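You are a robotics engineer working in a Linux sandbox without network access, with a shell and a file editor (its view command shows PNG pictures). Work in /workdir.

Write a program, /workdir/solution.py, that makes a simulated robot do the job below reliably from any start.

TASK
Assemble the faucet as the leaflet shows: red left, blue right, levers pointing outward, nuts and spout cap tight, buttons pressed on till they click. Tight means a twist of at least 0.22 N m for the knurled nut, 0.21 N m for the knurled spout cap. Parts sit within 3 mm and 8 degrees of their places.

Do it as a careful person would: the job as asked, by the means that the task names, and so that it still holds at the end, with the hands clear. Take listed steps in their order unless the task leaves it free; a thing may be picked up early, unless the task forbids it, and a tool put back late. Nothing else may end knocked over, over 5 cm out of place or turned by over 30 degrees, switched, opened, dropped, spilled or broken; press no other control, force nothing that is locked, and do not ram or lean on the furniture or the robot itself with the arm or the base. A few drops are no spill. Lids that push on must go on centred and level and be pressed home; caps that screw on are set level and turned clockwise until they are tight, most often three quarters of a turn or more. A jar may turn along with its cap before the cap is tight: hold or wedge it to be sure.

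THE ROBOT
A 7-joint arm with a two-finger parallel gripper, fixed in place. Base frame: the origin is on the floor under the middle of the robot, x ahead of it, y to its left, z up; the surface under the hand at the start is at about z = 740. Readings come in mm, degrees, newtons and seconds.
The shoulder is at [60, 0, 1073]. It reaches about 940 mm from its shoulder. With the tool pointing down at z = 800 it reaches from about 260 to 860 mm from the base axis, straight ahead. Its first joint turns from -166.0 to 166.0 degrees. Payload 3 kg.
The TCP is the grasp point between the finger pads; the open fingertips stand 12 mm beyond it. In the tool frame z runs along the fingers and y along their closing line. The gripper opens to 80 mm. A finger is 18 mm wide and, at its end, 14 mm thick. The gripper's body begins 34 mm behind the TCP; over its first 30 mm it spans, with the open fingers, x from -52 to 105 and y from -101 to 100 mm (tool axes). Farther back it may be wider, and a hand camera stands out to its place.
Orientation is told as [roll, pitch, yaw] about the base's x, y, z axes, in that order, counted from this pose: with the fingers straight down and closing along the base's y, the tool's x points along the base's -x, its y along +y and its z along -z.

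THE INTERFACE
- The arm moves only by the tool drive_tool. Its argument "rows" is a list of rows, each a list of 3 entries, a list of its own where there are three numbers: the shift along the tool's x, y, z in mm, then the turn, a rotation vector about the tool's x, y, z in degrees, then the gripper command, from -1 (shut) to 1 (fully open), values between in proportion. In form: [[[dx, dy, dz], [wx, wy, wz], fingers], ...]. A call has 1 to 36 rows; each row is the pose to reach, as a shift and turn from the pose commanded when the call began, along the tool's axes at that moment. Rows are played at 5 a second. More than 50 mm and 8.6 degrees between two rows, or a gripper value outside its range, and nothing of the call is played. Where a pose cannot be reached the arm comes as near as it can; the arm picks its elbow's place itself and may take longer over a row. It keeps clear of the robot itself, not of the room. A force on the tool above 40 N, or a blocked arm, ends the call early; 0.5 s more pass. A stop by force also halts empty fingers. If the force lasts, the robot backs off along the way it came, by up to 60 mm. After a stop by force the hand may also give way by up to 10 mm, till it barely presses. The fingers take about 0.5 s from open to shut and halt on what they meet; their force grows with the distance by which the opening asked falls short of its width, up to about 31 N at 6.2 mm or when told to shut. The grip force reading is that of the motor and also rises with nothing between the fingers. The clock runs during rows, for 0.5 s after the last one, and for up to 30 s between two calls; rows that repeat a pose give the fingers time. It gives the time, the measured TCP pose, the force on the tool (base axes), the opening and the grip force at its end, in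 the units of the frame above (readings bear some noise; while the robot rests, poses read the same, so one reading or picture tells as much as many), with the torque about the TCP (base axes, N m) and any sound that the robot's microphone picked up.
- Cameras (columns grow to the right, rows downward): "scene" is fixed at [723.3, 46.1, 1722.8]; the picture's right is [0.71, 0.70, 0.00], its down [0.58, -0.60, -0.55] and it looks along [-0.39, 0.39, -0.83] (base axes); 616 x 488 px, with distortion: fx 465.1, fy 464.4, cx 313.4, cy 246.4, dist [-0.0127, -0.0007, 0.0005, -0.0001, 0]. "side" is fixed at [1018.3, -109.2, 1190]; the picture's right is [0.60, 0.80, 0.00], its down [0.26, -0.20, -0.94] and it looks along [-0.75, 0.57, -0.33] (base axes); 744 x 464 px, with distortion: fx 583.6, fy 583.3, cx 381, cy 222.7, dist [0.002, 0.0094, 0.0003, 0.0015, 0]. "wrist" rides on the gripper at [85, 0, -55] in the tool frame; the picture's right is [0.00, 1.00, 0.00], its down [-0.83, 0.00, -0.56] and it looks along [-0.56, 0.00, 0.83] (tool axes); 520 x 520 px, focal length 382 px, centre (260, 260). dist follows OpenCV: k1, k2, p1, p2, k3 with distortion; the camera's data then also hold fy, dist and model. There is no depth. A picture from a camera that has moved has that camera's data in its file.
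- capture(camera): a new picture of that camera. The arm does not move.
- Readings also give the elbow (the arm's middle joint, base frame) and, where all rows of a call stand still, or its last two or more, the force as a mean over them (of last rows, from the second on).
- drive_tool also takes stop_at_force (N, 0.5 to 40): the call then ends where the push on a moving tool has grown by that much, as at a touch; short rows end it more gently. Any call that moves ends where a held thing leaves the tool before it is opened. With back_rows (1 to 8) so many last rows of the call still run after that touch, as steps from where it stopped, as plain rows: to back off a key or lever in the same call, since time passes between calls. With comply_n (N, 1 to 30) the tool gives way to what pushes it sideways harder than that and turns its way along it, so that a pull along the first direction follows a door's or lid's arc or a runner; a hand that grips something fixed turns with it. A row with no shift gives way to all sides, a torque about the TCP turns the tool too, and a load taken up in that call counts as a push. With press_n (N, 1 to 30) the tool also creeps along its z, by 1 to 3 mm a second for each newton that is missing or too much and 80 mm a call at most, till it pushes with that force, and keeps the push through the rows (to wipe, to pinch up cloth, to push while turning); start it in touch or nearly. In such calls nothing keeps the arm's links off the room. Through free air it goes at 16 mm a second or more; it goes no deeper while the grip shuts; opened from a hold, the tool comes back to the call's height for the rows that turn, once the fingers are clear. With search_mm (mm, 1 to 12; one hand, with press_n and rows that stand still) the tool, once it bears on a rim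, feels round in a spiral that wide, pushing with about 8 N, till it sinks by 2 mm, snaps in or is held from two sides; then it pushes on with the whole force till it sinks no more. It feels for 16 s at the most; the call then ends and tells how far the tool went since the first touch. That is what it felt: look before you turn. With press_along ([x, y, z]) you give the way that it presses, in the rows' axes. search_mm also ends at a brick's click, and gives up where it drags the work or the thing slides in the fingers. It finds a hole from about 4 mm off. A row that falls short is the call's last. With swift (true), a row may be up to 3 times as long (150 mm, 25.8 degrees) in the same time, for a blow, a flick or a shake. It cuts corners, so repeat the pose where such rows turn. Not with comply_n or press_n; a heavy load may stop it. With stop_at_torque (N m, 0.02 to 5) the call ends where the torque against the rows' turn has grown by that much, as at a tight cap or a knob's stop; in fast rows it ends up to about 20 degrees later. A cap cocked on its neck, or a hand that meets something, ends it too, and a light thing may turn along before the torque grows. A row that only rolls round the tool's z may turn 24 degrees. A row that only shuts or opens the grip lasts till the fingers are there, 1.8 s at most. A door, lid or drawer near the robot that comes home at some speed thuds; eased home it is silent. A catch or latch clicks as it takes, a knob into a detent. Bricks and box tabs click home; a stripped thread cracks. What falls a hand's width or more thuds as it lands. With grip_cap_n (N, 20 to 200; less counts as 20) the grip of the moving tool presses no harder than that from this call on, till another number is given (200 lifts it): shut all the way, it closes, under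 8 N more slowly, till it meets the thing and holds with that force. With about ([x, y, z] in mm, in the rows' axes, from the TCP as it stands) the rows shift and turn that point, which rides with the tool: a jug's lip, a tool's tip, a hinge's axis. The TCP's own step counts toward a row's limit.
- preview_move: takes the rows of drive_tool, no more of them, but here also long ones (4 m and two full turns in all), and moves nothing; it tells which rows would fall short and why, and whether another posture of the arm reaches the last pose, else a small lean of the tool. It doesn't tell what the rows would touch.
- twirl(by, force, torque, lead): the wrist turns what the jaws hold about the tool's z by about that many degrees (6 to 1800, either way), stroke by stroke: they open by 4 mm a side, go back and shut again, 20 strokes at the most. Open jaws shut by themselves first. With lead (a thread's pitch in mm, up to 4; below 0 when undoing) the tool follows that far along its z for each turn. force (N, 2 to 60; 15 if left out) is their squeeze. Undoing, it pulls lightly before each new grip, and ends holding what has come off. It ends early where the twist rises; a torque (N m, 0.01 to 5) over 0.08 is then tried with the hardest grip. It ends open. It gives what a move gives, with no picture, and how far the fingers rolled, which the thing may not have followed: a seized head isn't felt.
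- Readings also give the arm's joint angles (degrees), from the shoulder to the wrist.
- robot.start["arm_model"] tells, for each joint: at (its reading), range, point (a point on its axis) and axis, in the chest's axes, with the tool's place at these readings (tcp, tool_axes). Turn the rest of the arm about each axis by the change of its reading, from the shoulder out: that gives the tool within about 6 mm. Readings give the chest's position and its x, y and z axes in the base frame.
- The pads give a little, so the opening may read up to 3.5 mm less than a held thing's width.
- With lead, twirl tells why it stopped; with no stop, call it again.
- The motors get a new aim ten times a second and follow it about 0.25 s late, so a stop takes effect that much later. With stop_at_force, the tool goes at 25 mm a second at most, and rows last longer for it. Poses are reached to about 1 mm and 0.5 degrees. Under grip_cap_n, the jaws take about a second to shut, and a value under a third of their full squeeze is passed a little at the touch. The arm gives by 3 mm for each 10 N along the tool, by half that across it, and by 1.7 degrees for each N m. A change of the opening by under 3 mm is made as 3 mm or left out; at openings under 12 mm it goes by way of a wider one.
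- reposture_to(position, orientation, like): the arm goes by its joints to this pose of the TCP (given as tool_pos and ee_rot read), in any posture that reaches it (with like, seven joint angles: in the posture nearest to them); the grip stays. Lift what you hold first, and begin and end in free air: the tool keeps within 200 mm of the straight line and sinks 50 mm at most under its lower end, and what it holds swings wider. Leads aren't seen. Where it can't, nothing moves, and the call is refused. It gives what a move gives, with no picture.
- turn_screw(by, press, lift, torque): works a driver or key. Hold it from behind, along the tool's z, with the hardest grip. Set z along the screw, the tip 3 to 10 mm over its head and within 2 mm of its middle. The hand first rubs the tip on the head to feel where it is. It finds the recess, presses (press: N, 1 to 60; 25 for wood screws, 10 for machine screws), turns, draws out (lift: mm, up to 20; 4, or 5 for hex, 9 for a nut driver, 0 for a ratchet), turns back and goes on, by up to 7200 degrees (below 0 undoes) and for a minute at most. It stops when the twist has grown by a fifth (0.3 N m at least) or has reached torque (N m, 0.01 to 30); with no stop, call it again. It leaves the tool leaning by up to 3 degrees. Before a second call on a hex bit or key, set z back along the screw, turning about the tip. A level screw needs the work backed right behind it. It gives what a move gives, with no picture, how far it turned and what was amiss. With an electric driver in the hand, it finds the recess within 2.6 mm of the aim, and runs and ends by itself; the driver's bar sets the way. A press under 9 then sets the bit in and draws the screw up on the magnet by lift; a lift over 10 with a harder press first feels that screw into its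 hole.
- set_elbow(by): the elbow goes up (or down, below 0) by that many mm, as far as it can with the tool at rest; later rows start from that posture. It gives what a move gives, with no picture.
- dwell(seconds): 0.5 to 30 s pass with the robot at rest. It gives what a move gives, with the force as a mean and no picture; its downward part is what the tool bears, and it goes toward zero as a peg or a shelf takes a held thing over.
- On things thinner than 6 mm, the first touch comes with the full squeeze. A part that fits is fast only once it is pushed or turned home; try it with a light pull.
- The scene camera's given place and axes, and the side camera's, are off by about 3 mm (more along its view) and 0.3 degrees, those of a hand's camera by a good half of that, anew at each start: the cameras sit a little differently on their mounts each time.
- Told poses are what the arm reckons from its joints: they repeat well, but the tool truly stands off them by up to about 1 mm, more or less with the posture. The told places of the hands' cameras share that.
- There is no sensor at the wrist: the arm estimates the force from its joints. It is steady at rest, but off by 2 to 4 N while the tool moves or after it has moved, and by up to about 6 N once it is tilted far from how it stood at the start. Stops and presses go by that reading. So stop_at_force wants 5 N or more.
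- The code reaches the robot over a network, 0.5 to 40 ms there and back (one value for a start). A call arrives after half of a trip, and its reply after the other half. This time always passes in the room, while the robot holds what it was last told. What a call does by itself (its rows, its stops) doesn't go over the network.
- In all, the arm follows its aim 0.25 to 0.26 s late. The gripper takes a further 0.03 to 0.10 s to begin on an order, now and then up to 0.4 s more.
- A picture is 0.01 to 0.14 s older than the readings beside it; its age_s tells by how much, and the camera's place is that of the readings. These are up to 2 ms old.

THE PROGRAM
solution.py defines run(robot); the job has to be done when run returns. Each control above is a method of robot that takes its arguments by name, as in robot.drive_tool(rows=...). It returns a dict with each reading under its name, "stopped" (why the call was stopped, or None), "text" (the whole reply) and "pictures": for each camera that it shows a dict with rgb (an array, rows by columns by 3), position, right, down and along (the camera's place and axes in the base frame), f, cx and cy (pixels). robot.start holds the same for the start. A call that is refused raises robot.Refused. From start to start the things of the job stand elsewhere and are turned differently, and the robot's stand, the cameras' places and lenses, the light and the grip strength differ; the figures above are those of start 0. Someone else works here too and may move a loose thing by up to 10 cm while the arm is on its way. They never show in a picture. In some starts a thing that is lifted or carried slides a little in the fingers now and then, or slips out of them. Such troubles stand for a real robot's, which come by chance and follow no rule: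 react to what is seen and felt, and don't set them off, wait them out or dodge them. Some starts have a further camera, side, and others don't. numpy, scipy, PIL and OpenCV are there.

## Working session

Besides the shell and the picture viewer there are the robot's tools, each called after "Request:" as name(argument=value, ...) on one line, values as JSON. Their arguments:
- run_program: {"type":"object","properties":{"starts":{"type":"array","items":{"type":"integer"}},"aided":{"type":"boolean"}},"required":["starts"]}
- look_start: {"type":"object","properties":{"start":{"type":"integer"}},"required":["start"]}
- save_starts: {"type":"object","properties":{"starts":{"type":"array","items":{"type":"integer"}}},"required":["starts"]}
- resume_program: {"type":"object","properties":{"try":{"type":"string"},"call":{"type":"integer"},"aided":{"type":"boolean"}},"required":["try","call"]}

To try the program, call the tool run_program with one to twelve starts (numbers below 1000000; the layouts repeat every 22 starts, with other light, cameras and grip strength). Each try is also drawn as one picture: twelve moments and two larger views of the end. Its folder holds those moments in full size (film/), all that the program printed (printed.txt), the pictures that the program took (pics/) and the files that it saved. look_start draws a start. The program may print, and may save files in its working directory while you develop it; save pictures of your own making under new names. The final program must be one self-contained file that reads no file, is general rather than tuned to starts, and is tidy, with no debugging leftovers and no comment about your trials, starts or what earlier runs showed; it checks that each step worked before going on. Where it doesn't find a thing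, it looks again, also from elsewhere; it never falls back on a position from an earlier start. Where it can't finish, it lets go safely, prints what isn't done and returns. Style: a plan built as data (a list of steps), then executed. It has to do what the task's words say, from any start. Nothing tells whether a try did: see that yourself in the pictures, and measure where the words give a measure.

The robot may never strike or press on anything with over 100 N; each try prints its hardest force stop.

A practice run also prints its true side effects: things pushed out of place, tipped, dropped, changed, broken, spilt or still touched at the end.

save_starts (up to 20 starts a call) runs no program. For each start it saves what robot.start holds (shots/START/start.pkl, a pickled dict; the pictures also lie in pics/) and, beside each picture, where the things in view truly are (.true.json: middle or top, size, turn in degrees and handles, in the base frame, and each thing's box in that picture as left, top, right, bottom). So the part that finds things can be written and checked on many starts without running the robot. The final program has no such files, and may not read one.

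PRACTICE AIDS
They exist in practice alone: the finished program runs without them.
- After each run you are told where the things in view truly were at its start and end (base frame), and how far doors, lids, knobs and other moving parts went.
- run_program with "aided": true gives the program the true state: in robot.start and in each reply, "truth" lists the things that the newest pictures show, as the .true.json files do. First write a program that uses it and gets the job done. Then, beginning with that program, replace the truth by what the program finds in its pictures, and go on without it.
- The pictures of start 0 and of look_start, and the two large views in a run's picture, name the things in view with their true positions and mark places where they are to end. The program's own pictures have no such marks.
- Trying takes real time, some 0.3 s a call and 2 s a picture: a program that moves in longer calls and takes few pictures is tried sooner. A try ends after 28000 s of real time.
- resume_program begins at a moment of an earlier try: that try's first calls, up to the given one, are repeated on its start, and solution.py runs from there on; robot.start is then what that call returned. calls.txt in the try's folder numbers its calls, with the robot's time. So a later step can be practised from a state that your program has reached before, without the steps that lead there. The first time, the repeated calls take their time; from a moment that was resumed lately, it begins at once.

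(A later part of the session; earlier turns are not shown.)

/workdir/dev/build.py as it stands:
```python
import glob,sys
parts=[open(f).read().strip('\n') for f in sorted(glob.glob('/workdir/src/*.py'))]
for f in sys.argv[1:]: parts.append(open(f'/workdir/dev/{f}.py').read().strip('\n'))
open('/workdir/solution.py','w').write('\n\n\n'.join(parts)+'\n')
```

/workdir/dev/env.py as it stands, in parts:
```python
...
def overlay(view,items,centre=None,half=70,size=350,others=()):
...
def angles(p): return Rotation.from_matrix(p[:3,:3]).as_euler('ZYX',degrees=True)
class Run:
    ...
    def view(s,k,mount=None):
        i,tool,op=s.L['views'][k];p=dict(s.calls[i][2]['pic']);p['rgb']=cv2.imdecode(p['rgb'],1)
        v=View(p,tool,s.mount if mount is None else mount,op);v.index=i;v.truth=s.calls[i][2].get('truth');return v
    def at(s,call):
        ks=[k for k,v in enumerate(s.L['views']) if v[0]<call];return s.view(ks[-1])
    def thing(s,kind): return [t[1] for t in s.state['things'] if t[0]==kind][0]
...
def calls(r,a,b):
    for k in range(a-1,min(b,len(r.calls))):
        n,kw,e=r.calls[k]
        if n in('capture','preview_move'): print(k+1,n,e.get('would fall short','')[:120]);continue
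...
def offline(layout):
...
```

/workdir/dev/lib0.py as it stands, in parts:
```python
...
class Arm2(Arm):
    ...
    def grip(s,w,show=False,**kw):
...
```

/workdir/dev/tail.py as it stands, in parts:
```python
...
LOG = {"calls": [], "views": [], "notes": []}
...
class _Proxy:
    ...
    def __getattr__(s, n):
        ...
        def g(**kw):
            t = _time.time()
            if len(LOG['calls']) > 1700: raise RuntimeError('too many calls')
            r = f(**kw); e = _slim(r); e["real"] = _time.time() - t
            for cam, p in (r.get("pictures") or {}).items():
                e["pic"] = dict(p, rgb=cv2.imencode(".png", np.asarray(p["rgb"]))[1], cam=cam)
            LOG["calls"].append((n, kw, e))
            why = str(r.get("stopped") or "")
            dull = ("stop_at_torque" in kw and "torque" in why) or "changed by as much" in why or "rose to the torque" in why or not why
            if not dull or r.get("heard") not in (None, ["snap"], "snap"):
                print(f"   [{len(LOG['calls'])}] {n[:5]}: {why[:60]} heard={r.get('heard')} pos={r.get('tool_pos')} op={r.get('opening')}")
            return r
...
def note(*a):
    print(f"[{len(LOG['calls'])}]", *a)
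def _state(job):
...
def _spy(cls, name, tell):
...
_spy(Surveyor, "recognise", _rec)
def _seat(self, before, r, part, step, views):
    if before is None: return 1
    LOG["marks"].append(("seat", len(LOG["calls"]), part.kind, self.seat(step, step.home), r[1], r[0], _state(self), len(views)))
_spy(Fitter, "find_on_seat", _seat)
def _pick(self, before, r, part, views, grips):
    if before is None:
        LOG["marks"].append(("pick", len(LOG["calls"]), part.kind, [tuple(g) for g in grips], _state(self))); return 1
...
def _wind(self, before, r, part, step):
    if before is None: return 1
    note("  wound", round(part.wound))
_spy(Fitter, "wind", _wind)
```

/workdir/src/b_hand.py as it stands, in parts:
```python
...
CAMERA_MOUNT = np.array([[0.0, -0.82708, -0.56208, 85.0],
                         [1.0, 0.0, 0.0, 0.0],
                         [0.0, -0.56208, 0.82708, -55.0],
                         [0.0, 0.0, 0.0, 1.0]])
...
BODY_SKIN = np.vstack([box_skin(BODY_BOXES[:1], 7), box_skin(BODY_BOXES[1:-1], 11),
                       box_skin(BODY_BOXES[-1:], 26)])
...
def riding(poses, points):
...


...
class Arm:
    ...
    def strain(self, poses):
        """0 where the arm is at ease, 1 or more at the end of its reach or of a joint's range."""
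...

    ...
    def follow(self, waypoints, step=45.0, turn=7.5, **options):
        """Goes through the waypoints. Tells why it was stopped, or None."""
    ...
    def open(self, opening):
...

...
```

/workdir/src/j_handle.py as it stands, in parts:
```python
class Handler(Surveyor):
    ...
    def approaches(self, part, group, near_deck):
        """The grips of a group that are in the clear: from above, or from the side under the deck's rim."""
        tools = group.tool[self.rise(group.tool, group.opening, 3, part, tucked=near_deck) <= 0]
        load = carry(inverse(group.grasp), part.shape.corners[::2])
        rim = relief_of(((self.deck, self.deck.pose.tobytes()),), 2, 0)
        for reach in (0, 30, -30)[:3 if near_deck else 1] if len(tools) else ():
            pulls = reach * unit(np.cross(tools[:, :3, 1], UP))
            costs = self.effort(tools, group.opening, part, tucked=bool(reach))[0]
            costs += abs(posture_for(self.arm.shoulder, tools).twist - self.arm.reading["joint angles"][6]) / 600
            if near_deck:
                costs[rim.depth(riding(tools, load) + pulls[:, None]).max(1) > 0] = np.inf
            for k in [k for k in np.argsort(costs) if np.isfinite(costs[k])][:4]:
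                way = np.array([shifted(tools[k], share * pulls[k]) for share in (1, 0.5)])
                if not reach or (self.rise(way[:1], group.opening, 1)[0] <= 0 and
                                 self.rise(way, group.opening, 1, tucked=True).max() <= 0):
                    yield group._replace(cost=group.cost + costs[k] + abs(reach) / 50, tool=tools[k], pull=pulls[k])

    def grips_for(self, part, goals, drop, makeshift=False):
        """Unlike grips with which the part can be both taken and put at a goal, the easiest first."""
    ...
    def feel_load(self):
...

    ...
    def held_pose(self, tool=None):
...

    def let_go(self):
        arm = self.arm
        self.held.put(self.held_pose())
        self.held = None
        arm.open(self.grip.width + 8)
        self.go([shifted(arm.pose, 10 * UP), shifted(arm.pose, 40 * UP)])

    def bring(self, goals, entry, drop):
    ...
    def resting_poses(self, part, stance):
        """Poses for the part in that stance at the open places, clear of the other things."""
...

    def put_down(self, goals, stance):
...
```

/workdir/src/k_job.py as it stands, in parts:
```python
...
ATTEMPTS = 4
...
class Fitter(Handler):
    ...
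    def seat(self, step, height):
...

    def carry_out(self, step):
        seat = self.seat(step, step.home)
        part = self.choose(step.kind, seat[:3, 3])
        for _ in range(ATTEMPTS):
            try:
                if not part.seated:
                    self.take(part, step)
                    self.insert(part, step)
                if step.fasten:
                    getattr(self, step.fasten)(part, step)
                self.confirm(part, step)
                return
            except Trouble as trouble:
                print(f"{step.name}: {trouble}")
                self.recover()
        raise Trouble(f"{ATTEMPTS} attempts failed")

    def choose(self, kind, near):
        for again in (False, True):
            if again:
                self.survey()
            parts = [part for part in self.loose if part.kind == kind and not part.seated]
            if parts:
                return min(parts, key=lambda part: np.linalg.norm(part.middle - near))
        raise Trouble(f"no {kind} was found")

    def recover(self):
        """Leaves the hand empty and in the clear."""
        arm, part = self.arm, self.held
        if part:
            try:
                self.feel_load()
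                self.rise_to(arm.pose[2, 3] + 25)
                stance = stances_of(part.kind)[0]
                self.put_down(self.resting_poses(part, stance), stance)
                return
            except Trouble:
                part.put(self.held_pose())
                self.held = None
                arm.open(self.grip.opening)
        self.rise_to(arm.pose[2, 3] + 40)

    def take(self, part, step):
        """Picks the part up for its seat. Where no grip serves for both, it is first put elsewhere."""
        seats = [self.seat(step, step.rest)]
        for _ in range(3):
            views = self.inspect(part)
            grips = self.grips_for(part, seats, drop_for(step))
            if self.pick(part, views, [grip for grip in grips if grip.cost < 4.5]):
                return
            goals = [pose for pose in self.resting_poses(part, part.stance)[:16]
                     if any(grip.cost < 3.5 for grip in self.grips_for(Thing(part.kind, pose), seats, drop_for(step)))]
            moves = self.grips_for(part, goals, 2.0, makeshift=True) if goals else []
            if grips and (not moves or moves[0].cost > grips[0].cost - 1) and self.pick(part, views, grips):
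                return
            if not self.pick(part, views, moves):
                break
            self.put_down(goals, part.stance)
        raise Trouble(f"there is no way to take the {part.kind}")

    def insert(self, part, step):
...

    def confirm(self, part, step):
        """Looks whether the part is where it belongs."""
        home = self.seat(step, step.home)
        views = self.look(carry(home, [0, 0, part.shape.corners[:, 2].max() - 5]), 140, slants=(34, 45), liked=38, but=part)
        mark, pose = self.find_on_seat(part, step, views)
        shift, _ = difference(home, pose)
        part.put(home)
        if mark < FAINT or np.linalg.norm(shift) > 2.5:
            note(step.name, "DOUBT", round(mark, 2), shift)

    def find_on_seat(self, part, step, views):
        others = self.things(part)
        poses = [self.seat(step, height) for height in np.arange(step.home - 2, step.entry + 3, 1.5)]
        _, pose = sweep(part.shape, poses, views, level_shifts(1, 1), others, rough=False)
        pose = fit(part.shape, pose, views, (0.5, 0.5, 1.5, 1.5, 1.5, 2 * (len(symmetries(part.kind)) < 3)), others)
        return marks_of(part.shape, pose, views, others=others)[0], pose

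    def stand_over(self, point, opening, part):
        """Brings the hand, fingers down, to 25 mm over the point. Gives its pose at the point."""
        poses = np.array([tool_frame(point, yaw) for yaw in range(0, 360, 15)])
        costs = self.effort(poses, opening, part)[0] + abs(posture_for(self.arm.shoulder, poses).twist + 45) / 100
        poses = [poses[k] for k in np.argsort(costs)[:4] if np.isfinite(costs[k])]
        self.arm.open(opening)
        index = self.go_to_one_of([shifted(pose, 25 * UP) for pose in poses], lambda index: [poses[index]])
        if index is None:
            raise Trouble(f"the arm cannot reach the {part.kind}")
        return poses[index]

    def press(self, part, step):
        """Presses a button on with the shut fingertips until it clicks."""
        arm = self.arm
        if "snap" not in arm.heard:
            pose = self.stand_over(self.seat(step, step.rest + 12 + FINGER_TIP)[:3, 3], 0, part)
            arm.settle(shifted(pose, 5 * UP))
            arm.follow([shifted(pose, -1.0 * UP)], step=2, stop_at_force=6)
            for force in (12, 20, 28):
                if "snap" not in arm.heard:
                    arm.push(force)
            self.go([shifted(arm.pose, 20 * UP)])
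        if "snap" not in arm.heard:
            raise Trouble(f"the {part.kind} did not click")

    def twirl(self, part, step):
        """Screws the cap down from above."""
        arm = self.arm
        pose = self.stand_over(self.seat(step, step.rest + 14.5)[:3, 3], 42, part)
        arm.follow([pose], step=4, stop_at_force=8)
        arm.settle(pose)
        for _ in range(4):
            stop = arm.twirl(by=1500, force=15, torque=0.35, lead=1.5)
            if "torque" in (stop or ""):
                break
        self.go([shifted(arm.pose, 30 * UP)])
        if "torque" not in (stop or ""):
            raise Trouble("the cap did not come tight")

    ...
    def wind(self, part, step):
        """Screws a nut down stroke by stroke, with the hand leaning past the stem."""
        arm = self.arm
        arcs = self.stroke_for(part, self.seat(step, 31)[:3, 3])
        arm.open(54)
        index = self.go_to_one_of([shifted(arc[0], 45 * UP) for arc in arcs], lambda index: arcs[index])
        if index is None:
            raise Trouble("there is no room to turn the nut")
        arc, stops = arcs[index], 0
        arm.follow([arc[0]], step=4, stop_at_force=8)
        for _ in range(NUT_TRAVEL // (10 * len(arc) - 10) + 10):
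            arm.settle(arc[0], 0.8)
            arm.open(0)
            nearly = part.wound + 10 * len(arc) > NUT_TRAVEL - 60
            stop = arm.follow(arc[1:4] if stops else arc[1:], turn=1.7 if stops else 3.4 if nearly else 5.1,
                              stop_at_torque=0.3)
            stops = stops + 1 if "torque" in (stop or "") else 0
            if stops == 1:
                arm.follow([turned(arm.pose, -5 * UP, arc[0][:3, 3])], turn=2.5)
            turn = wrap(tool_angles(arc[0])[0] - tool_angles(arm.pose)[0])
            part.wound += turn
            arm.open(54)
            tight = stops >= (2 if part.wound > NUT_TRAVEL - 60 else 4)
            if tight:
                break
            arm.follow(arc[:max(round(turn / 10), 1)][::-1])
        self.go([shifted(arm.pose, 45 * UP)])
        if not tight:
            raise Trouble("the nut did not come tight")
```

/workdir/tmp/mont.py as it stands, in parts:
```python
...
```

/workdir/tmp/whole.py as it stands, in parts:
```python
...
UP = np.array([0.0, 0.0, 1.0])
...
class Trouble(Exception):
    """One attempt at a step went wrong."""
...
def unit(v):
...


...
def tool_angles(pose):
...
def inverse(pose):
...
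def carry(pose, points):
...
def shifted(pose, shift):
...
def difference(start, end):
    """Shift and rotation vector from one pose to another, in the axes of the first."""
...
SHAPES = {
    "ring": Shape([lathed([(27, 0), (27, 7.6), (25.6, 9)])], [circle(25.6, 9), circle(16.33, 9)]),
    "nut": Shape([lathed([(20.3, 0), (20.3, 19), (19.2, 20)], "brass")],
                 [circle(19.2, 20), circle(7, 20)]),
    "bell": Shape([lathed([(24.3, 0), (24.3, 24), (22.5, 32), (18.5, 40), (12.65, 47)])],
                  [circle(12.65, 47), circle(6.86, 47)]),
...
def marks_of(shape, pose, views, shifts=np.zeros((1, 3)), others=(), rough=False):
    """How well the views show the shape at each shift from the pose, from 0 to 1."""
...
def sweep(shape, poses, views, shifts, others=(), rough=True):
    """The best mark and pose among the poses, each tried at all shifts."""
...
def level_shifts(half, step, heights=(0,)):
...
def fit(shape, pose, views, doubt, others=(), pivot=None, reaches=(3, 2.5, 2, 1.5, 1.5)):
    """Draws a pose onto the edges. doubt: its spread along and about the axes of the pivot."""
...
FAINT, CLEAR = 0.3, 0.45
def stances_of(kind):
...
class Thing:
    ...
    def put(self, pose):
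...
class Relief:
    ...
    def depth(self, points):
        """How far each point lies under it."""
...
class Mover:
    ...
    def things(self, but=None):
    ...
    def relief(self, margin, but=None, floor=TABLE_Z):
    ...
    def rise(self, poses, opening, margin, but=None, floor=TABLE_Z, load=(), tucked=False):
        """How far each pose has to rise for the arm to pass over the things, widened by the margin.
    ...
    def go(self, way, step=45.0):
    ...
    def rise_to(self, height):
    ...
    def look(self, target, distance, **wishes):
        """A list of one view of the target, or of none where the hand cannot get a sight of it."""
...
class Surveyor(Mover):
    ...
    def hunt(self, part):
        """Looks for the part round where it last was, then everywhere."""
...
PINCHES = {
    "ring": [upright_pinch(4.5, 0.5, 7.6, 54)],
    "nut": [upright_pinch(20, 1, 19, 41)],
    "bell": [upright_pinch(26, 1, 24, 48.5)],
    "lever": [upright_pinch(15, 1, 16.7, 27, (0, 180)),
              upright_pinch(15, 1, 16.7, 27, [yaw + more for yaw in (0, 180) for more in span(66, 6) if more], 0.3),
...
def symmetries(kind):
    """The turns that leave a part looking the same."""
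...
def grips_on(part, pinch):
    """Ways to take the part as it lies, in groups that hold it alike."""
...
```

```bash
cd /workdir/dev; cat > q.py <<'E'
from env import *
for L,pi in ((16,3),(17,2)):
  j=offline(L);D=inverse(j.deck.pose)
  t=[t for t in j.loose if t.kind=='lever' and abs((D@t.pose)[0,3])<170 and abs((D@t.pose)[1,3])<120][0]
  rows=[]
  for g in grips_on(t,PINCHES['lever'][pi]):
    P=g.tool;a=tool_angles(D@P[0])
    if abs(abs(a[0])-90)<8 and abs(a[1])<=25:
        need=[m for m in range(0,8) if j.rise(P,g.opening,m,t,tucked=True)[0]<=0]
        rel=j.relief(3,t);B=riding(P,BODY_SKIN)[0];d=rel.depth(B)
        rows.append((tuple(a.round()[:2]),(D@P[0])[:3,3].round(),j.arm.strain(P).round(1)[0],max(need,default=-1),d.max().round(),BODY_SKIN[d.argmax()].round()))
  best={}
  for r in rows:
    if r[0] not in best or (r[3],-r[4])>(best[r[0]][3],-best[r[0]][4]): best[r[0]]=r
  print(L)
  for k in sorted(best): print(*best[k])
E
OMP_NUM_THREADS=1 python3 q.py | sed 's/np.float64//g;s/array//g' | grep -v -- ') .* -1 [3-9][0-9]\.0' | head -70
```

```text
16
((-92.0), (-25.0)) [ 50. 103. -56.] 6.8 -1 122.0 [115.   0. -48.]
((-92.0), (-20.0)) [ 50. 103. -56.] 4.0 -1 111.0 [115.   0. -48.]
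((-92.0), (-15.0)) [ 50. 103. -57.] 2.3 -1 100.0 [115.  17. -48.]
((-92.0), (10.0)) [ 50. 109. -57.] 0.5 -1 24.0 [115.   8. -48.]
((-92.0), (15.0)) [ 50. 109. -57.] 0.7 -1 29.0 [-53. -19. -43.]
((88.0), (-5.0)) [ 50. 109. -58.] 0.1 -1 20.0 [115. -17. -48.]
((88.0), (0.0)) [ 50. 109. -59.] 0.2 -1 11.0 [ 72. -17. -48.]
((88.0), (5.0)) [ 50. 109. -58.] 0.6 -1 4.0 [ 72. -17. -48.]
((88.0), (10.0)) [ 50. 109. -57.] 1.2 7 -2.0 [ 72. -17. -48.]
((88.0), (15.0)) [ 50. 109. -57.] 2.4 7 -8.0 [ 72. -17. -48.]
((88.0), (20.0)) [ 50. 109. -56.] 4.5 7 -13.0 [-53. -19. -43.]
((88.0), (25.0)) [ 50. 103. -56.] 6.4 7 -17.0 [-53. -10. -43.]
17
((-94.0), (-5.0)) [-43. -59. -58.] 0.9 -1 26.0 [ 21. -62. -34.]
((-94.0), (0.0)) [-43. -59. -58.] 1.4 -1 24.0 [ 14. -69. -34.]
((-94.0), (5.0)) [-43. -62. -58.] 2.3 -1 22.0 [ 14. -96. -34.]
((-94.0), (10.0)) [-43. -65. -57.] 1.1 -1 20.0 [ 21. -96. -34.]
((-94.0), (15.0)) [-43. -62. -57.] 1.8 -1 18.0 [ 21. -96. -34.]
((-94.0), (20.0)) [-43. -65. -56.] 3.5 0 8.0 [  27. -102.  -42.]
((-94.0), (25.0)) [-43. -65. -56.] 2.8 5 -18.0 [ 72. -17. -48.]
((-89.0), (-10.0)) [-43. -59. -57.] 0.7 -1 28.0 [104. -17. -48.]
((-89.0), (-5.0)) [-43. -59. -58.] 1.0 -1 27.0 [  52.   52. -104.]
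((-89.0), (0.0)) [-43. -59. -58.] 1.6 -1 24.0 [ 21. -62. -34.]
((-89.0), (5.0)) [-43. -59. -58.] 2.6 -1 22.0 [ 14. -21. -34.]
((-89.0), (10.0)) [-43. -59. -57.] 1.3 -1 20.0 [ 21. -62. -34.]
((-89.0), (15.0)) [-43. -62. -57.] 2.2 0 9.0 [  27. -102.  -42.]
((-89.0), (20.0)) [-43. -65. -56.] 3.1 7 -13.0 [ 72. -17. -48.]
((-89.0), (25.0)) [-43. -62. -56.] 2.4 7 -18.0 [ 72. -17. -48.]
((-84.0), (-5.0)) [-43. -59. -58.] 1.2 -1 27.0 [  52.   52. -104.]
((-84.0), (0.0)) [-43. -59. -58.] 1.8 -1 24.0 [ 21. -55. -34.]
((-84.0), (5.0)) [-43. -59. -58.] 3.0 -1 23.0 [  7.  69. -34.]
((-84.0), (10.0)) [-43. -62. -57.] 1.7 -1 21.0 [ 14.  62. -34.]
((-84.0), (15.0)) [-43. -62. -57.] 2.7 -1 20.0 [ 14.  96. -34.]
((-84.0), (20.0)) [-43. -62. -56.] 2.5 -1 17.0 [ 21.  62. -34.]
((-84.0), (25.0)) [-43. -62. -56.] 2.2 -1 16.0 [ 21.  96. -34.]
((86.0), (-25.0)) [-43. -65. -56.] 2.8 2 1.0 [-38.  19. -43.]
((86.0), (-20.0)) [-43. -65. -56.] 1.5 -1 8.0 [-27.  91. -42.]
((86.0), (-15.0)) [-43. -62. -57.] 1.0 -1 18.0 [-21.  41. -34.]
((86.0), (-10.0)) [-43. -65. -57.] 0.6 -1 20.0 [-21.  34. -34.]
((86.0), (-5.0)) [-43. -62. -58.] 1.6 -1 22.0 [-14.  48. -34.]
((86.0), (0.0)) [-43. -59. -58.] 0.9 -1 24.0 [-21.  55. -34.]
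((86.0), (5.0)) [-43. -59. -58.] 0.5 -1 26.0 [-21.  55. -34.]
((86.0), (10.0)) [-43. -62. -57.] 0.2 -1 27.0 [-21.  55. -34.]
((91.0), (-25.0)) [-43. -65. -56.] 2.5 3 -2.0 [-45. -19. -43.]
((91.0), (-20.0)) [-43. -62. -56.] 1.4 -1 3.0 [-38. -19. -43.]
((91.0), (-15.0)) [-43. -62. -57.] 1.0 -1 9.0 [ -27. -102.  -42.]
((91.0), (-10.0)) [-43. -59. -57.] 0.7 -1 20.0 [-21.  62. -34.]
((91.0), (-5.0)) [-43. -59. -58.] 1.5 -1 22.0 [-14. -96. -34.]
((91.0), (0.0)) [-43. -59. -58.] 0.9 -1 24.0 [-21.  55. -34.]
((91.0), (5.0)) [-43. -59. -58.] 0.5 -1 27.0 [ -52.  -52. -104.]
((91.0), (10.0)) [-43. -59. -57.] 0.2 -1 27.0 [-21.  55. -34.]
((96.0), (-25.0)) [-43. -62. -56.] 2.2 -1 16.0 [-21. -96. -34.]
((96.0), (-20.0)) [-43. -62. -56.] 1.3 -1 17.0 [-21. -96. -34.]
((96.0), (-15.0)) [-43. -62. -57.] 0.9 -1 20.0 [-14. -96. -34.]
((96.0), (-10.0)) [-43. -62. -57.] 0.8 -1 21.0 [-14. -96. -34.]
((96.0), (-5.0)) [-43. -59. -58.] 1.5 -1 23.0 [ -7. -96. -34.]
((96.0), (0.0)) [-43. -59. -58.] 0.9 -1 24.0 [-21.  55. -34.]
((96.0), (5.0)) [-43. -59. -58.] 0.5 -1 27.0 [ -52.  -52. -104.]
```

```bash
cd /workdir; python3 - <<'E'
s=open('src/j_handle.py').read()
s=s.replace("for reach in (0, 30, -30)[:3 if near_deck else 1] if len(tools) else ():","for reach in (0, 15, -15, 30, -30)[:5 if near_deck else 1] if len(tools) else ():")
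open('src/j_handle.py','w').write(s)

s=open('src/k_job.py').read()
a=s.index("    def carry_out(self, step):");b=s.index("    def choose(")
s=s[:a]+'''    def carry_out(self, step):
        part = self.choose(step.kind, self.seat(step, step.home)[:3, 3])
        for _ in range(ATTEMPTS):
            try:
                if not part.stance and not self.find_on_seat(part, step):
                    self.hunt(part)
                if not part.seated:
                    self.take(part, step)
                    self.insert(part, step)
                if step.fasten:
                    getattr(self, step.fasten)(part, step)
                self.confirm(part, step)
                return
            except Trouble as trouble:
                print(f"{step.name}: {trouble}")
                self.recover()
        raise Trouble(f"{ATTEMPTS} attempts failed")

'''+s[b:]
a=s.index("    def recover(self):");b=s.index("    def take(")
s=s[:a]+'''    def recover(self):
        """Leaves the hand empty and in the clear. A part whose place is not known has no stance."""
        arm, part = self.arm, self.held
        if part:
            try:
                self.feel_load()
                self.rise_to(arm.pose[2, 3] + 25)
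                stance = stances_of(part.kind)[0]
                self.put_down(self.resting_poses(part, stance), stance)
                return
            except Trouble:
                part.put(self.held_pose())
                self.held = part.stance = None
                arm.open(self.grip.opening)
        self.rise_to(arm.pose[2, 3] + 40)

'''+s[b:]
a=s.index("    def confirm(self, part, step):");b=s.index("    def stand_over(")
s=s[:a]+'''    def confirm(self, part, step):
        """Looks whether the part is where it belongs."""
        home = self.seat(step, step.home)
        if not self.find_on_seat(part, step):
            part.seated, part.stance = False, None
            raise Trouble(f"the {part.kind} is not on its seat")
        shift, turn = difference(home, part.pose)
        if not part.seated or np.linalg.norm(shift) > 3.2:
            raise Trouble(f"the {part.kind} is {np.linalg.norm(shift):.0f} mm and {np.linalg.norm(turn):.0f} degrees off")
        part.put(home)

    def find_on_seat(self, part, step):
        """Whether the part shows on what is to carry it. If so it is noted whether it is down on its seat."""
        home, others = self.seat(step, step.home), self.things(part)
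        if np.linalg.norm((part.pose - home)[:2, 3]) > 60:
            return False
        keyed = len(symmetries(part.kind)) < 3
        poses = [self.seat(step, height) for height in np.arange(step.home - 2, step.entry + 3, 1.5)]
        target, views = carry(home, [0, 0, part.shape.corners[:, 2].max() - 5]), []
        for distance, slant in ((140, 38), (190, 20)):
            views += self.look(target, distance, slants=(slant - 4, slant + 7), liked=slant, but=part)
            _, pose = sweep(part.shape, poses, views, level_shifts(1, 1), others, rough=False)
            pose = fit(part.shape, pose, views, (0.5, 0.5, 1.5, 1.5, 1.5, 2 * keyed), others)
            if marks_of(part.shape, pose, views, others=others)[0] >= CLEAR:
                shift, turn = difference(self.seat(step, step.rest), pose)
                part.put(pose)
                part.seated = shift[2] < 3.0 and np.linalg.norm(turn) < 6
                part.stance = stances_of(part.kind)[0]._replace(doubt=(1, 1, 2, 2, 2, 4 * keyed))
                return True
        return False

'''+s[b:]
s=s.replace("""            self.go([shifted(arm.pose, 20 * UP)])
        if "snap" """,'''            self.rise_to(arm.pose[2, 3] + 25)
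        if "snap" ''')
s=s.replace("        self.go([shifted(arm.pose, 30 * UP)])\n","        self.rise_to(arm.pose[2, 3] + 30)\n")
s=s.replace("        self.go([shifted(arm.pose, 45 * UP)])\n","        self.rise_to(arm.pose[2, 3] + 45)\n")
open('src/k_job.py','w').write(s)

s=open('src/j_handle.py').read()
s=s.replace("        self.go([shifted(arm.pose, 10 * UP), shifted(arm.pose, 40 * UP)])\n","        arm.follow([shifted(arm.pose, 10 * UP), shifted(arm.pose, 40 * UP)])\n")
open('src/j_handle.py','w').write(s)

s=open('dev/tail.py').read()
a=s.index("def _seat(");b=s.index("def _pick(")
s=s[:a]+'''def _seat(self, before, r, part, step):
    if before is None: return 1
    home = self.seat(step, step.home); d = difference(home, part.pose)
    LOG["marks"].append(("seat", len(LOG["calls"]), part.kind, home, part.pose, r, _state(self)))
    if r and np.linalg.norm(d[0]) > 2.3: note("  seat", part.kind, d[0].round(1), d[1].round(1))
_spy(Fitter, "find_on_seat", _seat)
'''+s[b:]
s=s.replace('''    note("  wound", round(part.wound))''','''    if not 1080 < part.wound < 1130: note("  wound", round(part.wound))''')
s=s.replace('''"rose to the torque" in why or not why''','''"rose to the torque" in why or not why''')
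open('dev/tail.py','w').write(s)
E
python3 dev/build.py tail x_job; cd dev; cat > q.py <<'E'
from env import *
for j in (offline(16),offline(17)):
  D=inverse(j.deck.pose)
  for t in j.loose:
    if t.kind=='lever' and abs((D@t.pose)[0,3])<170 and abs((D@t.pose)[1,3])<120:
        goals=j.resting_poses(t,t.stance);t0=time.time()
        g=j.grips_for(t,goals[:16],2.0,True);print('moves',[(round(x.cost,1),tool_angles(D@x.tool).round(),x.width,x.opening,x.pull) for x in g[:3]],time.time()-t0)
E
OMP_NUM_THREADS=1 python3 q.py | sed 's/np.float64//g;s/array//g'
```

```text
moves [((8.5), ([88., 10.,  0.]), 10.5, (45.0), ([10.97, 10.23, -0.  ]))] 3.401602029800415
moves [((11.8), ([-89.,  25.,   0.]), 72, 80, ([-15.  ,  -0.26,   0.  ])), ((13.9), ([ 91., -25.,   0.]), 72, 80, ([-15.  ,  -0.26,   0.  ]))] 4.40772819519043
```

Request:
run_program(starts=[14,16,17,11], aided=true)

```text
start 14: the program ran to its end; ended at 1207 s after 758 calls; force stops 0; side effects: none; picture: runs/017_start14/film.png
truly, at the start (base frame, mm): base ring middle [212.0, 509.0, 744.0], turned -46.0 degrees; base ring middle [303.0, 647.0, 744.0], turned -102.0 degrees; base ring middle [102.0, 724.0, 744.0], turned -20.0 degrees; red cartridge middle [626.0, 104.0, 780.0], turned -43.0 degrees; bell cover middle [393.0, 388.0, 763.0], turned 166.0 degrees; lever handle middle [543.0, 486.0, 749.0], turned 59.0 degrees; blue cartridge middle [543.0, 52.0, 780.0], turned 2.0 degrees; bell cover middle [70.0, 531.0, 763.0], turned 140.0 degrees; lever handle middle [150.0, 806.0, 749.0], turned 55.0 degrees; spout middle [746.0, 241.0, 767.0], turned -6.0 degrees; lift rod middle [654.0, 192.0, 790.0], turned -23.0 degrees; knurled nut middle [288.0, 440.0, 750.0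], turned -35.0 degrees; red button middle [415.0, 317.0, 746.0], turned -128.0 degrees; knurled nut middle [205.0, 682.0, 750.0], turned 104.0 degrees; blue button middle [454.0, 221.0, 746.0], turned 17.0 degrees; knurled spout cap middle [543.0, 177.0, 750.0], turned -71.0 degrees
truly, at the end (base frame, mm): base ring middle [485.0, 414.0, 816.0], turned -120.0 degrees; base ring middle [413.0, 486.0, 816.0], turned -67.0 degrees; base ring middle [557.0, 342.0, 816.0], turned 145.0 degrees; red cartridge middle [412.0, 485.0, 854.0], turned -45.0 degrees; bell cover middle [412.0, 485.0, 844.0], turned -89.0 degrees; lever handle middle [396.0, 501.0, 877.0], turned 135.0 degrees; blue cartridge middle [556.0, 342.0, 854.0], turned -45.0 degrees; bell cover middle [556.0, 341.0, 844.0], turned 51.0 degrees; lever handle middle [572.0, 326.0, 877.0], turned -45.0 degrees; spout middle [746.0, 241.0, 767.0], turned -6.0 degrees; lift rod middle [654.0, 192.0, 790.0], turned -23.0 degrees; knurled nut middle [412.0, 486.0, 838.0], turned -162.0 degrees; red button middle [412.0, 485.0, 893.0], turned 167.0 degrees; knurled nut middle [556.0, 342.0, 838.0], turned -38.0 degrees; blue button middle [556.0, 342.0, 893.0], turned -67.0 degrees; knurled spout cap middle [543.0, 177.0, 750.0], turned -71.0 degrees
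   [126] drive: stopped in row 1: the held thing left the tool; the commande heard=None pos=[212.1, 509.2, 784.9] op=0.0
middle base ring: the arm was stopped on its way: stopped in row 1: the held thing left the tool; the commanded pose is now the measured one
[136]   hunted ring [ -1.   0. -29.] tilt 0.0
[491]   in hand bell 0.34 [ 0.7 -0.2 -0.5] [-0.   0.6 -0. ]
   [515] drive: stopped in row 4: the held thing left the tool; the commande heard=None pos=[68.0, 533.2, 800.3] op=0.0
right bell cover: the arm was stopped on its way: stopped in row 4: the held thing left the tool; the commanded pose is now the measured one
[525]   hunted bell [  6.  -7. -34.] tilt 0.0
[543]   in hand bell 0.73 [-2.  -0.2  2. ] [-0.1  2.  -0. ]
   [595] drive: stopped in row 3: the held thing left the tool; the commande heard=None pos=[217.9, 536.3, 856.5] op=0.0
left lever: the arm was stopped on its way: stopped in row 3: the held thing left the tool; the commanded pose is now the measured one
[605]   hunted lever [   0.    0. -102.] tilt 0.0
[623]   in hand lever 0.64 [-2.5 -0.1  1.6] [ 0.2  0.3 -0.4]
   [626] drive: stopped in row 8: it sank and bears again, or is held from t heard=None pos=[412.3, 485.5, 883.1] op=26.2
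[652]   in hand lever 0.68 [-2.  -0.2  1.4] [ 0.2  0.2 -0.7]
   [655] drive: stopped in row 8: it sank and bears again, or is held from t heard=None pos=[555.7, 341.7, 882.8] op=26.2
[742]   saw spout 0.61 [ 0.6  0.4 -3. ]
spout: there is no way to take the spout
spout: there is no way to take the spout
spout: there is no way to take the spout
spout: there is no way to take the spout
[758] spout GAVE UP 4 attempts failed
real 1135 cpu 194 calls 758 pics 92

start 16: the program ran to its end; ended at 1068 s after 652 calls; force stops 0; side effects: none; picture: runs/017_start16/film.png
truly, at the start (base frame, mm): base ring middle [474.0, 230.0, 744.0], turned 51.0 degrees; base ring middle [458.0, 394.0, 744.0], turned 13.0 degrees; base ring middle [385.0, 265.0, 744.0], turned -120.0 degrees; red cartridge middle [594.0, 212.0, 780.0], turned -23.0 degrees; bell cover middle [225.0, 640.0, 763.0], turned -128.0 degrees; lever handle middle [647.0, 460.0, 749.0], turned -2.0 degrees; blue cartridge middle [517.0, 297.0, 780.0], turned 55.0 degrees; bell cover middle [355.0, 781.0, 763.0], turned 42.0 degrees; lever handle middle [431.0, 676.0, 749.0], turned -61.0 degrees; spout middle [795.0, 81.0, 767.0], turned 171.0 degrees; lift rod middle [796.0, 221.0, 790.0], turned -64.0 degrees; knurled nut middle [305.0, 581.0, 750.0], turned -85.0 degrees; red button middle [540.0, 126.0, 746.0], turned 116.0 degrees; knurled nut middle [293.0, 733.0, 750.0], turned -172.0 degrees; blue button middle [655.0, 250.0, 746.0], turned 141.0 degrees; knurled spout cap middle [647.0, 96.0, 750.0], turned 144.0 degrees
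truly, at the end (base frame, mm): base ring middle [554.0, 414.0, 816.0], turned -54.0 degrees; base ring middle [483.0, 486.0, 816.0], turned 152.0 degrees; base ring middle [627.0, 342.0, 816.0], turned 165.0 degrees; red cartridge middle [483.0, 485.0, 854.0], turned 135.0 degrees; bell cover middle [483.0, 485.0, 844.0], turned -153.0 degrees; lever handle middle [647.0, 460.0, 749.0], turned -2.0 degrees; blue cartridge middle [628.0, 341.0, 854.0], turned 135.0 degrees; bell cover middle [627.0, 341.0, 844.0], turned 107.0 degrees; lever handle middle [431.0, 676.0, 749.0], turned -61.0 degrees; spout middle [795.0, 81.0, 767.0], turned 171.0 degrees; lift rod middle [796.0, 221.0, 790.0], turned -64.0 degrees; knurled nut middle [483.0, 486.0, 838.0], turned 139.0 degrees; red button middle [540.0, 126.0, 746.0], turned 116.0 degrees; knurled nut middle [627.0, 342.0, 838.0], turned -139.0 degrees; blue button middle [655.0, 250.0, 746.0], turned 141.0 degrees; knurled spout cap middle [647.0, 96.0, 750.0], turned 144.0 degrees
[96]   saw ring 0.0 [0. 0. 0.]
left base ring: the ring is gone from under the hand
[101]   saw ring 0.0 [0. 0. 0.]
[109]   hunted ring [-55.  33.  -0.] tilt 0.0
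[540]   seat bell [ 1.2  0.1 -2.3] [ 0.2  0.3 -0. ]
[561]   in hand bell 0.36 [ 0.5  0.2 -0.4] [-0.1 -2.2  0.1]
left lever: there is no way to take the lever
left lever: there is no way to take the lever
left lever: there is no way to take the lever
left lever: there is no way to take the lever
[652] left lever GAVE UP 4 attempts failed
real 1092 cpu 186 calls 652 pics 66

start 17: the program ran to its end; ended at 1439 s after 1012 calls; force stops 0; side effects: none; picture: runs/017_start17/film.png
truly, at the start (base frame, mm): base ring middle [365.0, 45.0, 744.0], turned 79.0 degrees; base ring middle [570.0, 80.0, 744.0], turned 138.0 degrees; base ring middle [366.0, 152.0, 744.0], turned -118.0 degrees; red cartridge middle [699.0, -223.0, 780.0], turned -153.0 degrees; bell cover middle [460.0, 165.0, 763.0], turned 85.0 degrees; lever handle middle [519.0, -109.0, 749.0], turned -99.0 degrees; blue cartridge middle [766.0, -419.0, 780.0], turned 76.0 degrees; bell cover middle [725.0, 42.0, 763.0], turned 15.0 degrees; lever handle middle [736.0, 172.0, 749.0], turned -20.0 degrees; spout middle [581.0, -535.0, 777.0], turned -88.0 degrees; lift rod middle [566.0, -437.0, 790.0], turned -88.0 degrees; knurled nut middle [356.0, -27.0, 750.0], turned -92.0 degrees; red button middle [346.0, -341.0, 746.0], turned 31.0 degrees; knurled nut middle [594.0, 236.0, 750.0], turned 6.0 degrees; blue button middle [439.0, -401.0, 746.0], turned 78.0 degrees; knurled spout cap middle [428.0, -583.0, 750.0], turned 63.0 degrees
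truly, at the end (base frame, mm): base ring middle [585.0, -150.0, 816.0], turned 39.0 degrees; base ring middle [585.0, -49.0, 816.0], turned -3.0 degrees; base ring middle [585.0, -252.0, 816.0], turned -178.0 degrees; red cartridge middle [585.0, -48.0, 854.0], turned -90.0 degrees; bell cover middle [585.0, -252.0, 844.0], turned 5.0 degrees; lever handle middle [585.0, -26.0, 877.0], turned 90.0 degrees; blue cartridge middle [585.0, -252.0, 854.0], turned -91.0 degrees; bell cover middle [585.0, -48.0, 844.0], turned -25.0 degrees; lever handle middle [585.0, -274.0, 877.0], turned -90.0 degrees; spout middle [548.0, -148.0, 853.0], turned -93.0 degrees; lift rod middle [565.0, -437.0, 790.0], turned -87.0 degrees; knurled nut middle [585.0, -48.0, 838.0], turned -157.0 degrees; red button middle [585.0, -48.0, 893.0], turned 11.0 degrees; knurled nut middle [585.0, -252.0, 838.0], turned -101.0 degrees; blue button middle [585.0, -252.0, 893.0], turned 18.0 degrees; knurled spout cap middle [428.0, -583.0, 750.0], turned 63.0 degrees
[132]   in hand ring 0.67 [ 0.7  0.1 -1.1] [-0.3  3.4 -0.2]
[140]   seat ring [ 1.3  1.2 -2.2] [ 0.1 -0.4 -0. ]
[185]   in hand red cartridge 0.62 [-2.5  0.   1.2] [-0.1  2.  -0. ]
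[214]   in hand blue cartridge 0.35 [ 0.6 -0.1  0.8] [-0.2 -0.3 -0.2]
   [219] drive: stopped in row 8: it sank and bears again, or is held from t heard=None pos=[583.1, -253.0, 868.7] op=12.0
blue cartridge: the blue cartridge sticks 4 mm above its seat
[225]   in hand blue cartridge 0.35 [-0.4  0.1  0.7] [-0.1 -0.1 -0.1]
[254]   in hand blue cartridge 0.75 [-7.1 -0.1  6. ] [-0.4  3.3 -0.1]
[551]   in hand lever 0.69 [-1.7 -0.6  1.1] [ 0.   0.3 -0.2]
[576]   in hand lever 0.68 [-2.  -0.1  1.8] [0.  1.  0.2]
   [579] drive: stopped in row 8: it sank and bears again, or is held from t heard=None pos=[584.7, -48.1, 882.8] op=26.4
[605]   in hand lever 0.69 [-3.8 -0.   2.5] [ 0.2  0.6 -0.4]
   [611] drive: stopped in row 8: it sank and bears again, or is held from t heard=None pos=[584.7, -251.7, 883.1] op=26.4
[707]   in hand spout 0.04 [ 0.   0.1 -0.1] [0.  0.2 0. ]
   [710] drive: stopped in row 8: it sank and bears again, or is held from t heard=None pos=[553.1, -152.1, 851.7] op=19.6
spout: the spout is not on its seat
spout: the spout was not found
spout: the spout was not found
spout: the spout was not found
[1012] spout GAVE UP 4 attempts failed
real 1259 cpu 163 calls 1012 pics 157

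start 11: the program ran to its end; ended at 1249 s after 814 calls; force stops 0; side effects: none; picture: runs/017_start11/film.png
truly, at the start (base frame, mm): base ring middle [442.0, 325.0, 744.0], turned -75.0 degrees; base ring middle [337.0, 194.0, 744.0], turned 92.0 degrees; base ring middle [347.0, 505.0, 744.0], turned 87.0 degrees; red cartridge middle [443.0, -7.0, 780.0], turned 2.0 degrees; bell cover middle [317.0, 396.0, 763.0], turned -95.0 degrees; lever handle middle [488.0, 237.0, 749.0], turned 105.0 degrees; blue cartridge middle [414.0, -128.0, 780.0], turned 99.0 degrees; bell cover middle [396.0, 113.0, 763.0], turned 162.0 degrees; lever handle middle [731.0, 370.0, 749.0], turned 62.0 degrees; spout middle [511.0, -395.0, 777.0], turned -109.0 degrees; lift rod middle [533.0, -299.0, 790.0], turned -109.0 degrees; knurled nut middle [561.0, 269.0, 750.0], turned 171.0 degrees; red button middle [430.0, -207.0, 746.0], turned 161.0 degrees; knurled nut middle [573.0, 406.0, 750.0], turned -48.0 degrees; blue button middle [325.0, -221.0, 746.0], turned 3.0 degrees; knurled spout cap middle [319.0, -331.0, 750.0], turned 163.0 degrees
truly, at the end (base frame, mm): base ring middle [535.0, 0.0, 816.0], turned -135.0 degrees; base ring middle [536.0, 101.0, 816.0], turned -48.0 degrees; base ring middle [535.0, -102.0, 816.0], turned 27.0 degrees; red cartridge middle [535.0, 102.0, 854.0], turned 90.0 degrees; bell cover middle [535.0, -102.0, 844.0], turned -175.0 degrees; lever handle middle [535.0, 124.0, 877.0], turned 91.0 degrees; blue cartridge middle [535.0, -102.0, 854.0], turned 90.0 degrees; bell cover middle [535.0, 102.0, 844.0], turned 82.0 degrees; lever handle middle [534.0, -124.0, 877.0], turned -90.0 degrees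; spout middle [498.0, 2.0, 853.0], turned -93.0 degrees; lift rod middle [569.0, -1.0, 835.0], turned -121.0 degrees; knurled nut middle [535.0, 102.0, 838.0], turned 155.0 degrees; red button middle [535.0, 102.0, 893.0], turned 161.0 degrees; knurled nut middle [535.0, -102.0, 838.0], turned 165.0 degrees; blue button middle [535.0, -102.0, 893.0], turned -58.0 degrees; knurled spout cap middle [535.0, 0.0, 877.0], turned 84.0 degrees
[517]   in hand lever 0.72 [-2.1 -0.1  1.4] [ 0.1 -0.  -0. ]
   [522] drive: stopped in row 8: it sank and bears again, or is held from t heard=None pos=[534.2, -101.8, 884.0] op=26.3
[623]   in hand spout 0.26 [-0.2 -0.5  0.4] [-0.1  0.1 -0. ]
   [628] drive: stopped in row 8: it sank and bears again, or is held from t heard=None pos=[503.3, -1.5, 853.3] op=19.8
[652]   in hand cap 0.43 [ 1.1 -0.  -0.8] [ 0.  -0.4  0. ]
lift rod: the rod is not on its seat
lift rod: the rod was not found
[810]   seat rod [ 0.9 -0.1 -2.1] [ 0.1 -0.1  0. ]
[814]   seat rod [ 1.  -0.  -2.1] [ 0.  -0.1  0. ]
[814] ALL DONE
real 1091 cpu 79 calls 814 pics 113
```

View /workdir/runs/017_start11/film.png

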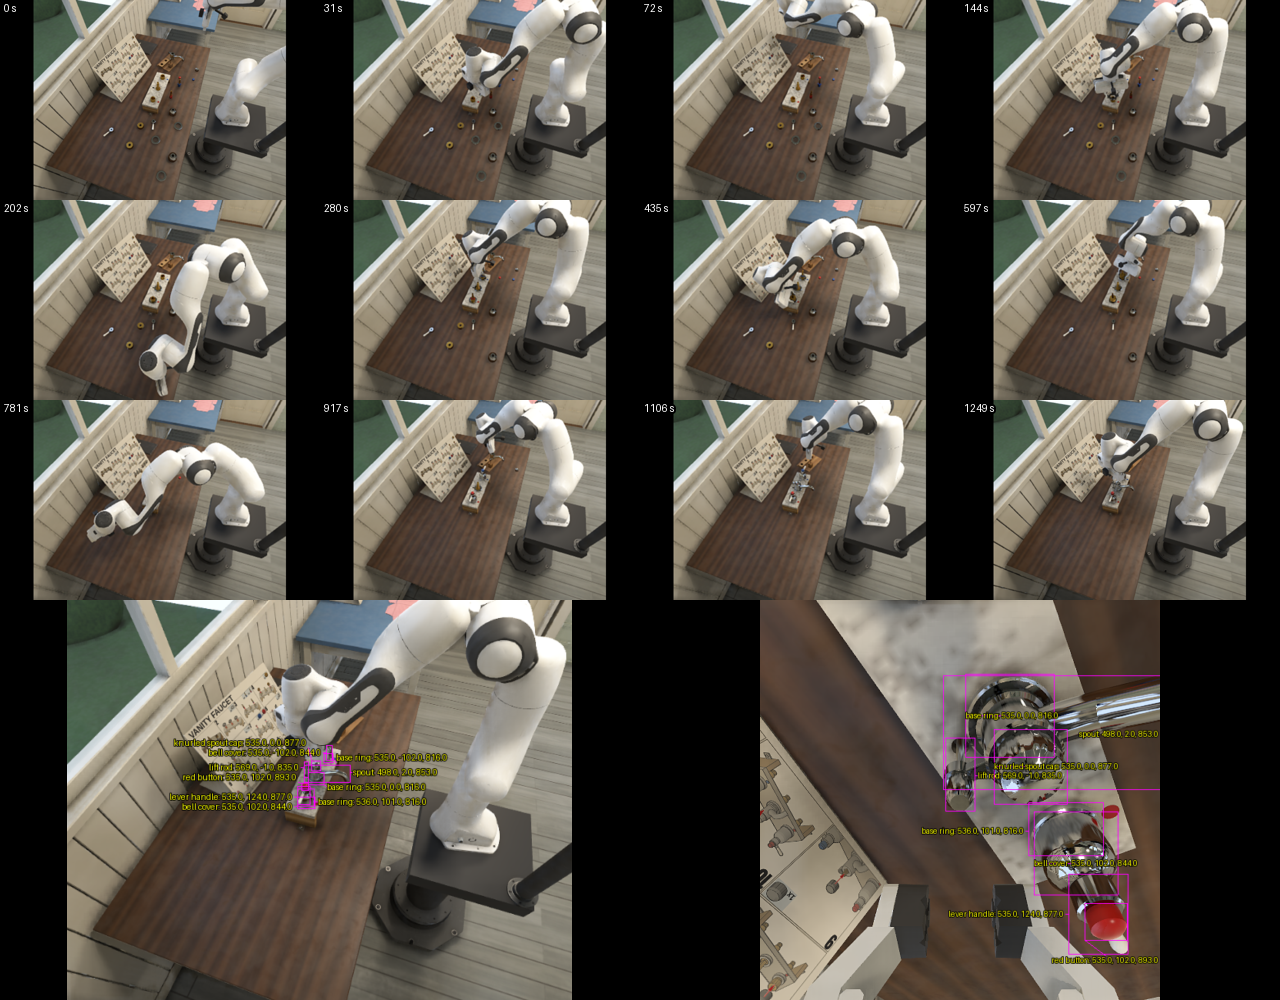

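```bash
cd /workdir/dev; cat > q.py <<'E'
from env import *
import collections
res=collections.defaultdict(list)
los=unit(-CAMERA_MOUNT[:3,3]);tr=np.cross(los,[0,1,0])
for name in ('013_start1','014_start2','014_start5','016_start0','016_start12','016_start14','017_start11','017_start14','017_start16','017_start17'):
    r=Run(name);row=[]
    for m in r.L['marks']:
        if m[0]=='grasp':
            t=carry(inverse(m[4])@m[3],[0,0,0]);res[m[2].split()[-1]].append((t@los,t@tr,t[1],m[5]));row.append(t@los)
    print(name,(r.mount-CAMERA_MOUNT)[:3,3],np.round(row,1))
for k,v in res.items():
    v=np.array(v);print(k,len(v),'median',np.median(v,0),'std',v.std(0))
E
OMP_NUM_THREADS=1 python3 q.py
```

```text
013_start1 [0.6  2.01 0.6 ] [ 0.3 -0.6 -0.8 -0.1  0.2  0.1  0.7  1.4  0.9  1. ]
014_start2 [1.38 1.87 0.5 ] [0.  0.7 0.5 1.9 1.7 0.9 0.6]
014_start5 [-1.12  0.17 -0.13] [ 0.1 -0.1 -0.9  1.1  0.5  0.2 -0.8]
016_start0 [-0.99 -0.38 -2.47] [ 0.6  1.2  0.5 -0.9  0.7  0.4 -0.1 -0.   0.1]
016_start12 [-1.83  0.15  1.66] [-0.7 -0.5 -0.1  0.1 -0.1  0.3  0.3  0.5 -0.2  0.5  2.   1.4  0.8]
016_start14 [-1.71  0.24  1.04] [ 0.8  0.3 -0.1  1.1  1.2 -0.3  0.3  0.5  2.2]
017_start11 [ 2.07 -0.39 -0.36] [-0.1  0.  -1.1  0.2 -0.1  0.   0.7  1.   1.7  0.8  2.6  1.1  0.2  0.4 -1.3  0.3]
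017_start14 [-1.99 -0.    1.27] [ 0.5  0.8 -0.2  0.7  0.9 -0.3 -0.1 -0.9  2.8 -1.   3.   2.5  0.5  0.7]
017_start16 [ 1.85  0.57 -0.1 ] [-0.5  0.   0.2 -0.1  1.1  0.8 -0.1  1.5 -0.6]
017_start17 [ 0.04  1.42 -0.84] [-0.5 -1.2  0.3  2.7 -0.1  0.7  9.2  1.1  1.3  1.9  1.8  2.1  2.6  4.5  1.8  1.4 -0.1]
ring 30 median [ 0.01  0.01 -0.03  0.74] std [0.58 0.39 0.13 0.04]
cartridge 22 median [ 0.71 -0.39 -0.03  0.64] std [1.96 0.43 0.15 0.15]
nut 20 median [ 0.32  0.16 -0.05  0.75] std [0.51 0.31 0.13 0.06]
bell 16 median [ 0.96 -0.37 -0.03  0.62] std [1.02 0.31 0.16 0.13]
lever 11 median [ 2.08 -0.01 -0.08  0.68] std [1.41 0.33 0.18 0.06]
button 8 median [ 0.92 -0.29 -0.05  0.67] std [0.51 0.48 0.11 0.04]
spout 2 median [ 0.17 -0.09 -0.21  0.15] std [0.23 0.14 0.29 0.11]
cap 1 median [-1.34  0.07 -0.04  0.43] std [0. 0. 0. 0.]
rod 1 median [ 0.31  0.14 -0.09  0.62] std [0. 0. 0. 0.]
```

```bash
cd /workdir/dev; cat > q.py <<'E'
from env import *
ims=[]
def lab(im,s): cv2.putText(im,s,(5,20),0,0.6,(0,255,255),2);return im
for name in ('017_start11','017_start17'):
    r=Run(name);deck=r.thing('deck');print(deck[:3,3],angles(deck))
    for m in r.L['marks']:
        if m[0]=='grasp' and (m[2]=='spout' or (m[2]=='blue cartridge' and name[-2:]=='17' and m[1]!=225)):
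            v=r.at(m[1]);p=v.tool@inverse(m[4]);ims.append(lab(overlay(v,[(SHAPES[m[2]],p)],None,260,380),f'{name[-2:]} {m[1]}'))
            print(m[1],m[2],tool_angles(m[3]),m[3][:3,3],'est',carry(p,SHAPES[m[2]].middle),angles(p),[(o['centre'],o['yaw'],o['tilt']) for o in v.truth if o['name']==m[2]])
        if m[0]=='seat' and m[2] in('spout','rod') and m[1]<760:
            for k in [k for k,v in enumerate(r.L['views']) if v[0]<m[1]][-(1 if m[5] else 2):]:
                v=r.view(k);ims.append(lab(overlay(v,[(SHAPES[m[2]],m[3])],None,200,380),f'{name[-2:]} {m[1]} {m[5]}'))
                print(m[1],m[2],marks_of(SHAPES[m[2]],m[3],[v]))
ims=ims[:12]
while len(ims)%4: ims.append(0*ims[0])
cv2.imwrite('../tmp/a.png',np.vstack([np.hstack(ims[i:i+4]) for i in range(0,len(ims),4)]))
calls(r,214,221)
E
OMP_NUM_THREADS=1 python3 q.py | cut -c1-230
```

```text
[534.69  -0.32 812.53] [-90.   0.   0.]
623 spout [170.63  -3.12  22.72] [31.09  1.29 30.74] est [498.27  -0.67 924.31] [-179.87   -0.13   -0.19] [([498.0, 0.0, 925.0], -90.0, 1)]
634 spout [0.46]
707 rod [0.]
707 rod [0.22]
716 rod [0.]
716 rod [0.19]
[ 584.63 -150.93  811.81] [-90.   0.   0.]
214 blue cartridge [120.  30.   0.] [ 0.  0. 50.] est [ 584.14 -253.16  891.73] [-179.73    0.34   -0.11] [([585.0, -254.0, 887.0], -90.0, 1)]
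254 blue cartridge [ 0. 10.  0.] [ 0.  0. 67.] est [ 588.18 -252.8   883.93] [-0.22  3.02  0.52] [([584.0, -252.0, 889.0], -90.0, 1)]
707 spout [166.69 -12.33  23.25] [31.09  1.29 30.74] est [ 547.45 -150.58  923.74] [-179.78   -0.04    0.07] [([548.0, -151.0, 925.0], -89.0, 1)]
720 spout [0.41]
720 spout [0.35]
729 spout [0.34]
729 spout [0.36]
214 capture 
215 drive 2  281.0 [585.1, -252.9, 892.3] [0.1, 30.1, -60.2] F [-0.7, -0.7, -1.1] T [0.06, 0.11, -0.05] 12.0 24.2  
216 drive 2  281.9 [585.5, -253.9, 892.5] [-0.8, 30.6, -60.2] F [-1.5, 2.4, -0.1] T [-0.21, -0.16, -0.09] 12.0 24.3  
217 drive 2  282.8 [585.4, -253.6, 891.8] [-0.2, 30.0, -60.2] F [-1.2, 2.8, -0.1] T [-0.2, 0.07, -0.09] 12.0 23.5  
218 drive 10 {'stop_at_force': 7} 283.9 [585.2, -252.9, 890.8] [-0.2, 29.9, -60.2] F [-1.7, 1.0, -2.1] T [-0.07, -0.07, -0.17] 12.0 23.5 stopped in row 3: the force on the tool  
219 drive 8 {'press_n': 8, 'press_along': [-0.5, 0.0, 0.87], 'search_mm': 4} 292.8 [583.1, -253.0, 868.7] [0.7, 29.5, -59.7] F [-1.6, 1.3, 1.0] T [-0.02, -0.17, -0.24] 12.0 23.7 stopped in row 8: it sank and bears agai 
220 drive 2 {'stop_at_force': 7} 293.9 [583.5, -252.8, 868.6] [0.3, 29.9, -59.8] F [-1.1, 1.4, -0.2] T [-0.05, -0.18, -0.23] 12.0 23.3 stopped in row 2: the force on the tool  
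221 drive 1  294.6 [583.1, -252.4, 892.7] [0.2, 30.0, -59.8] F [-1.7, 1.0, -1.0] T [-0.08, -0.07, -0.08] 12.0 23.5  
```

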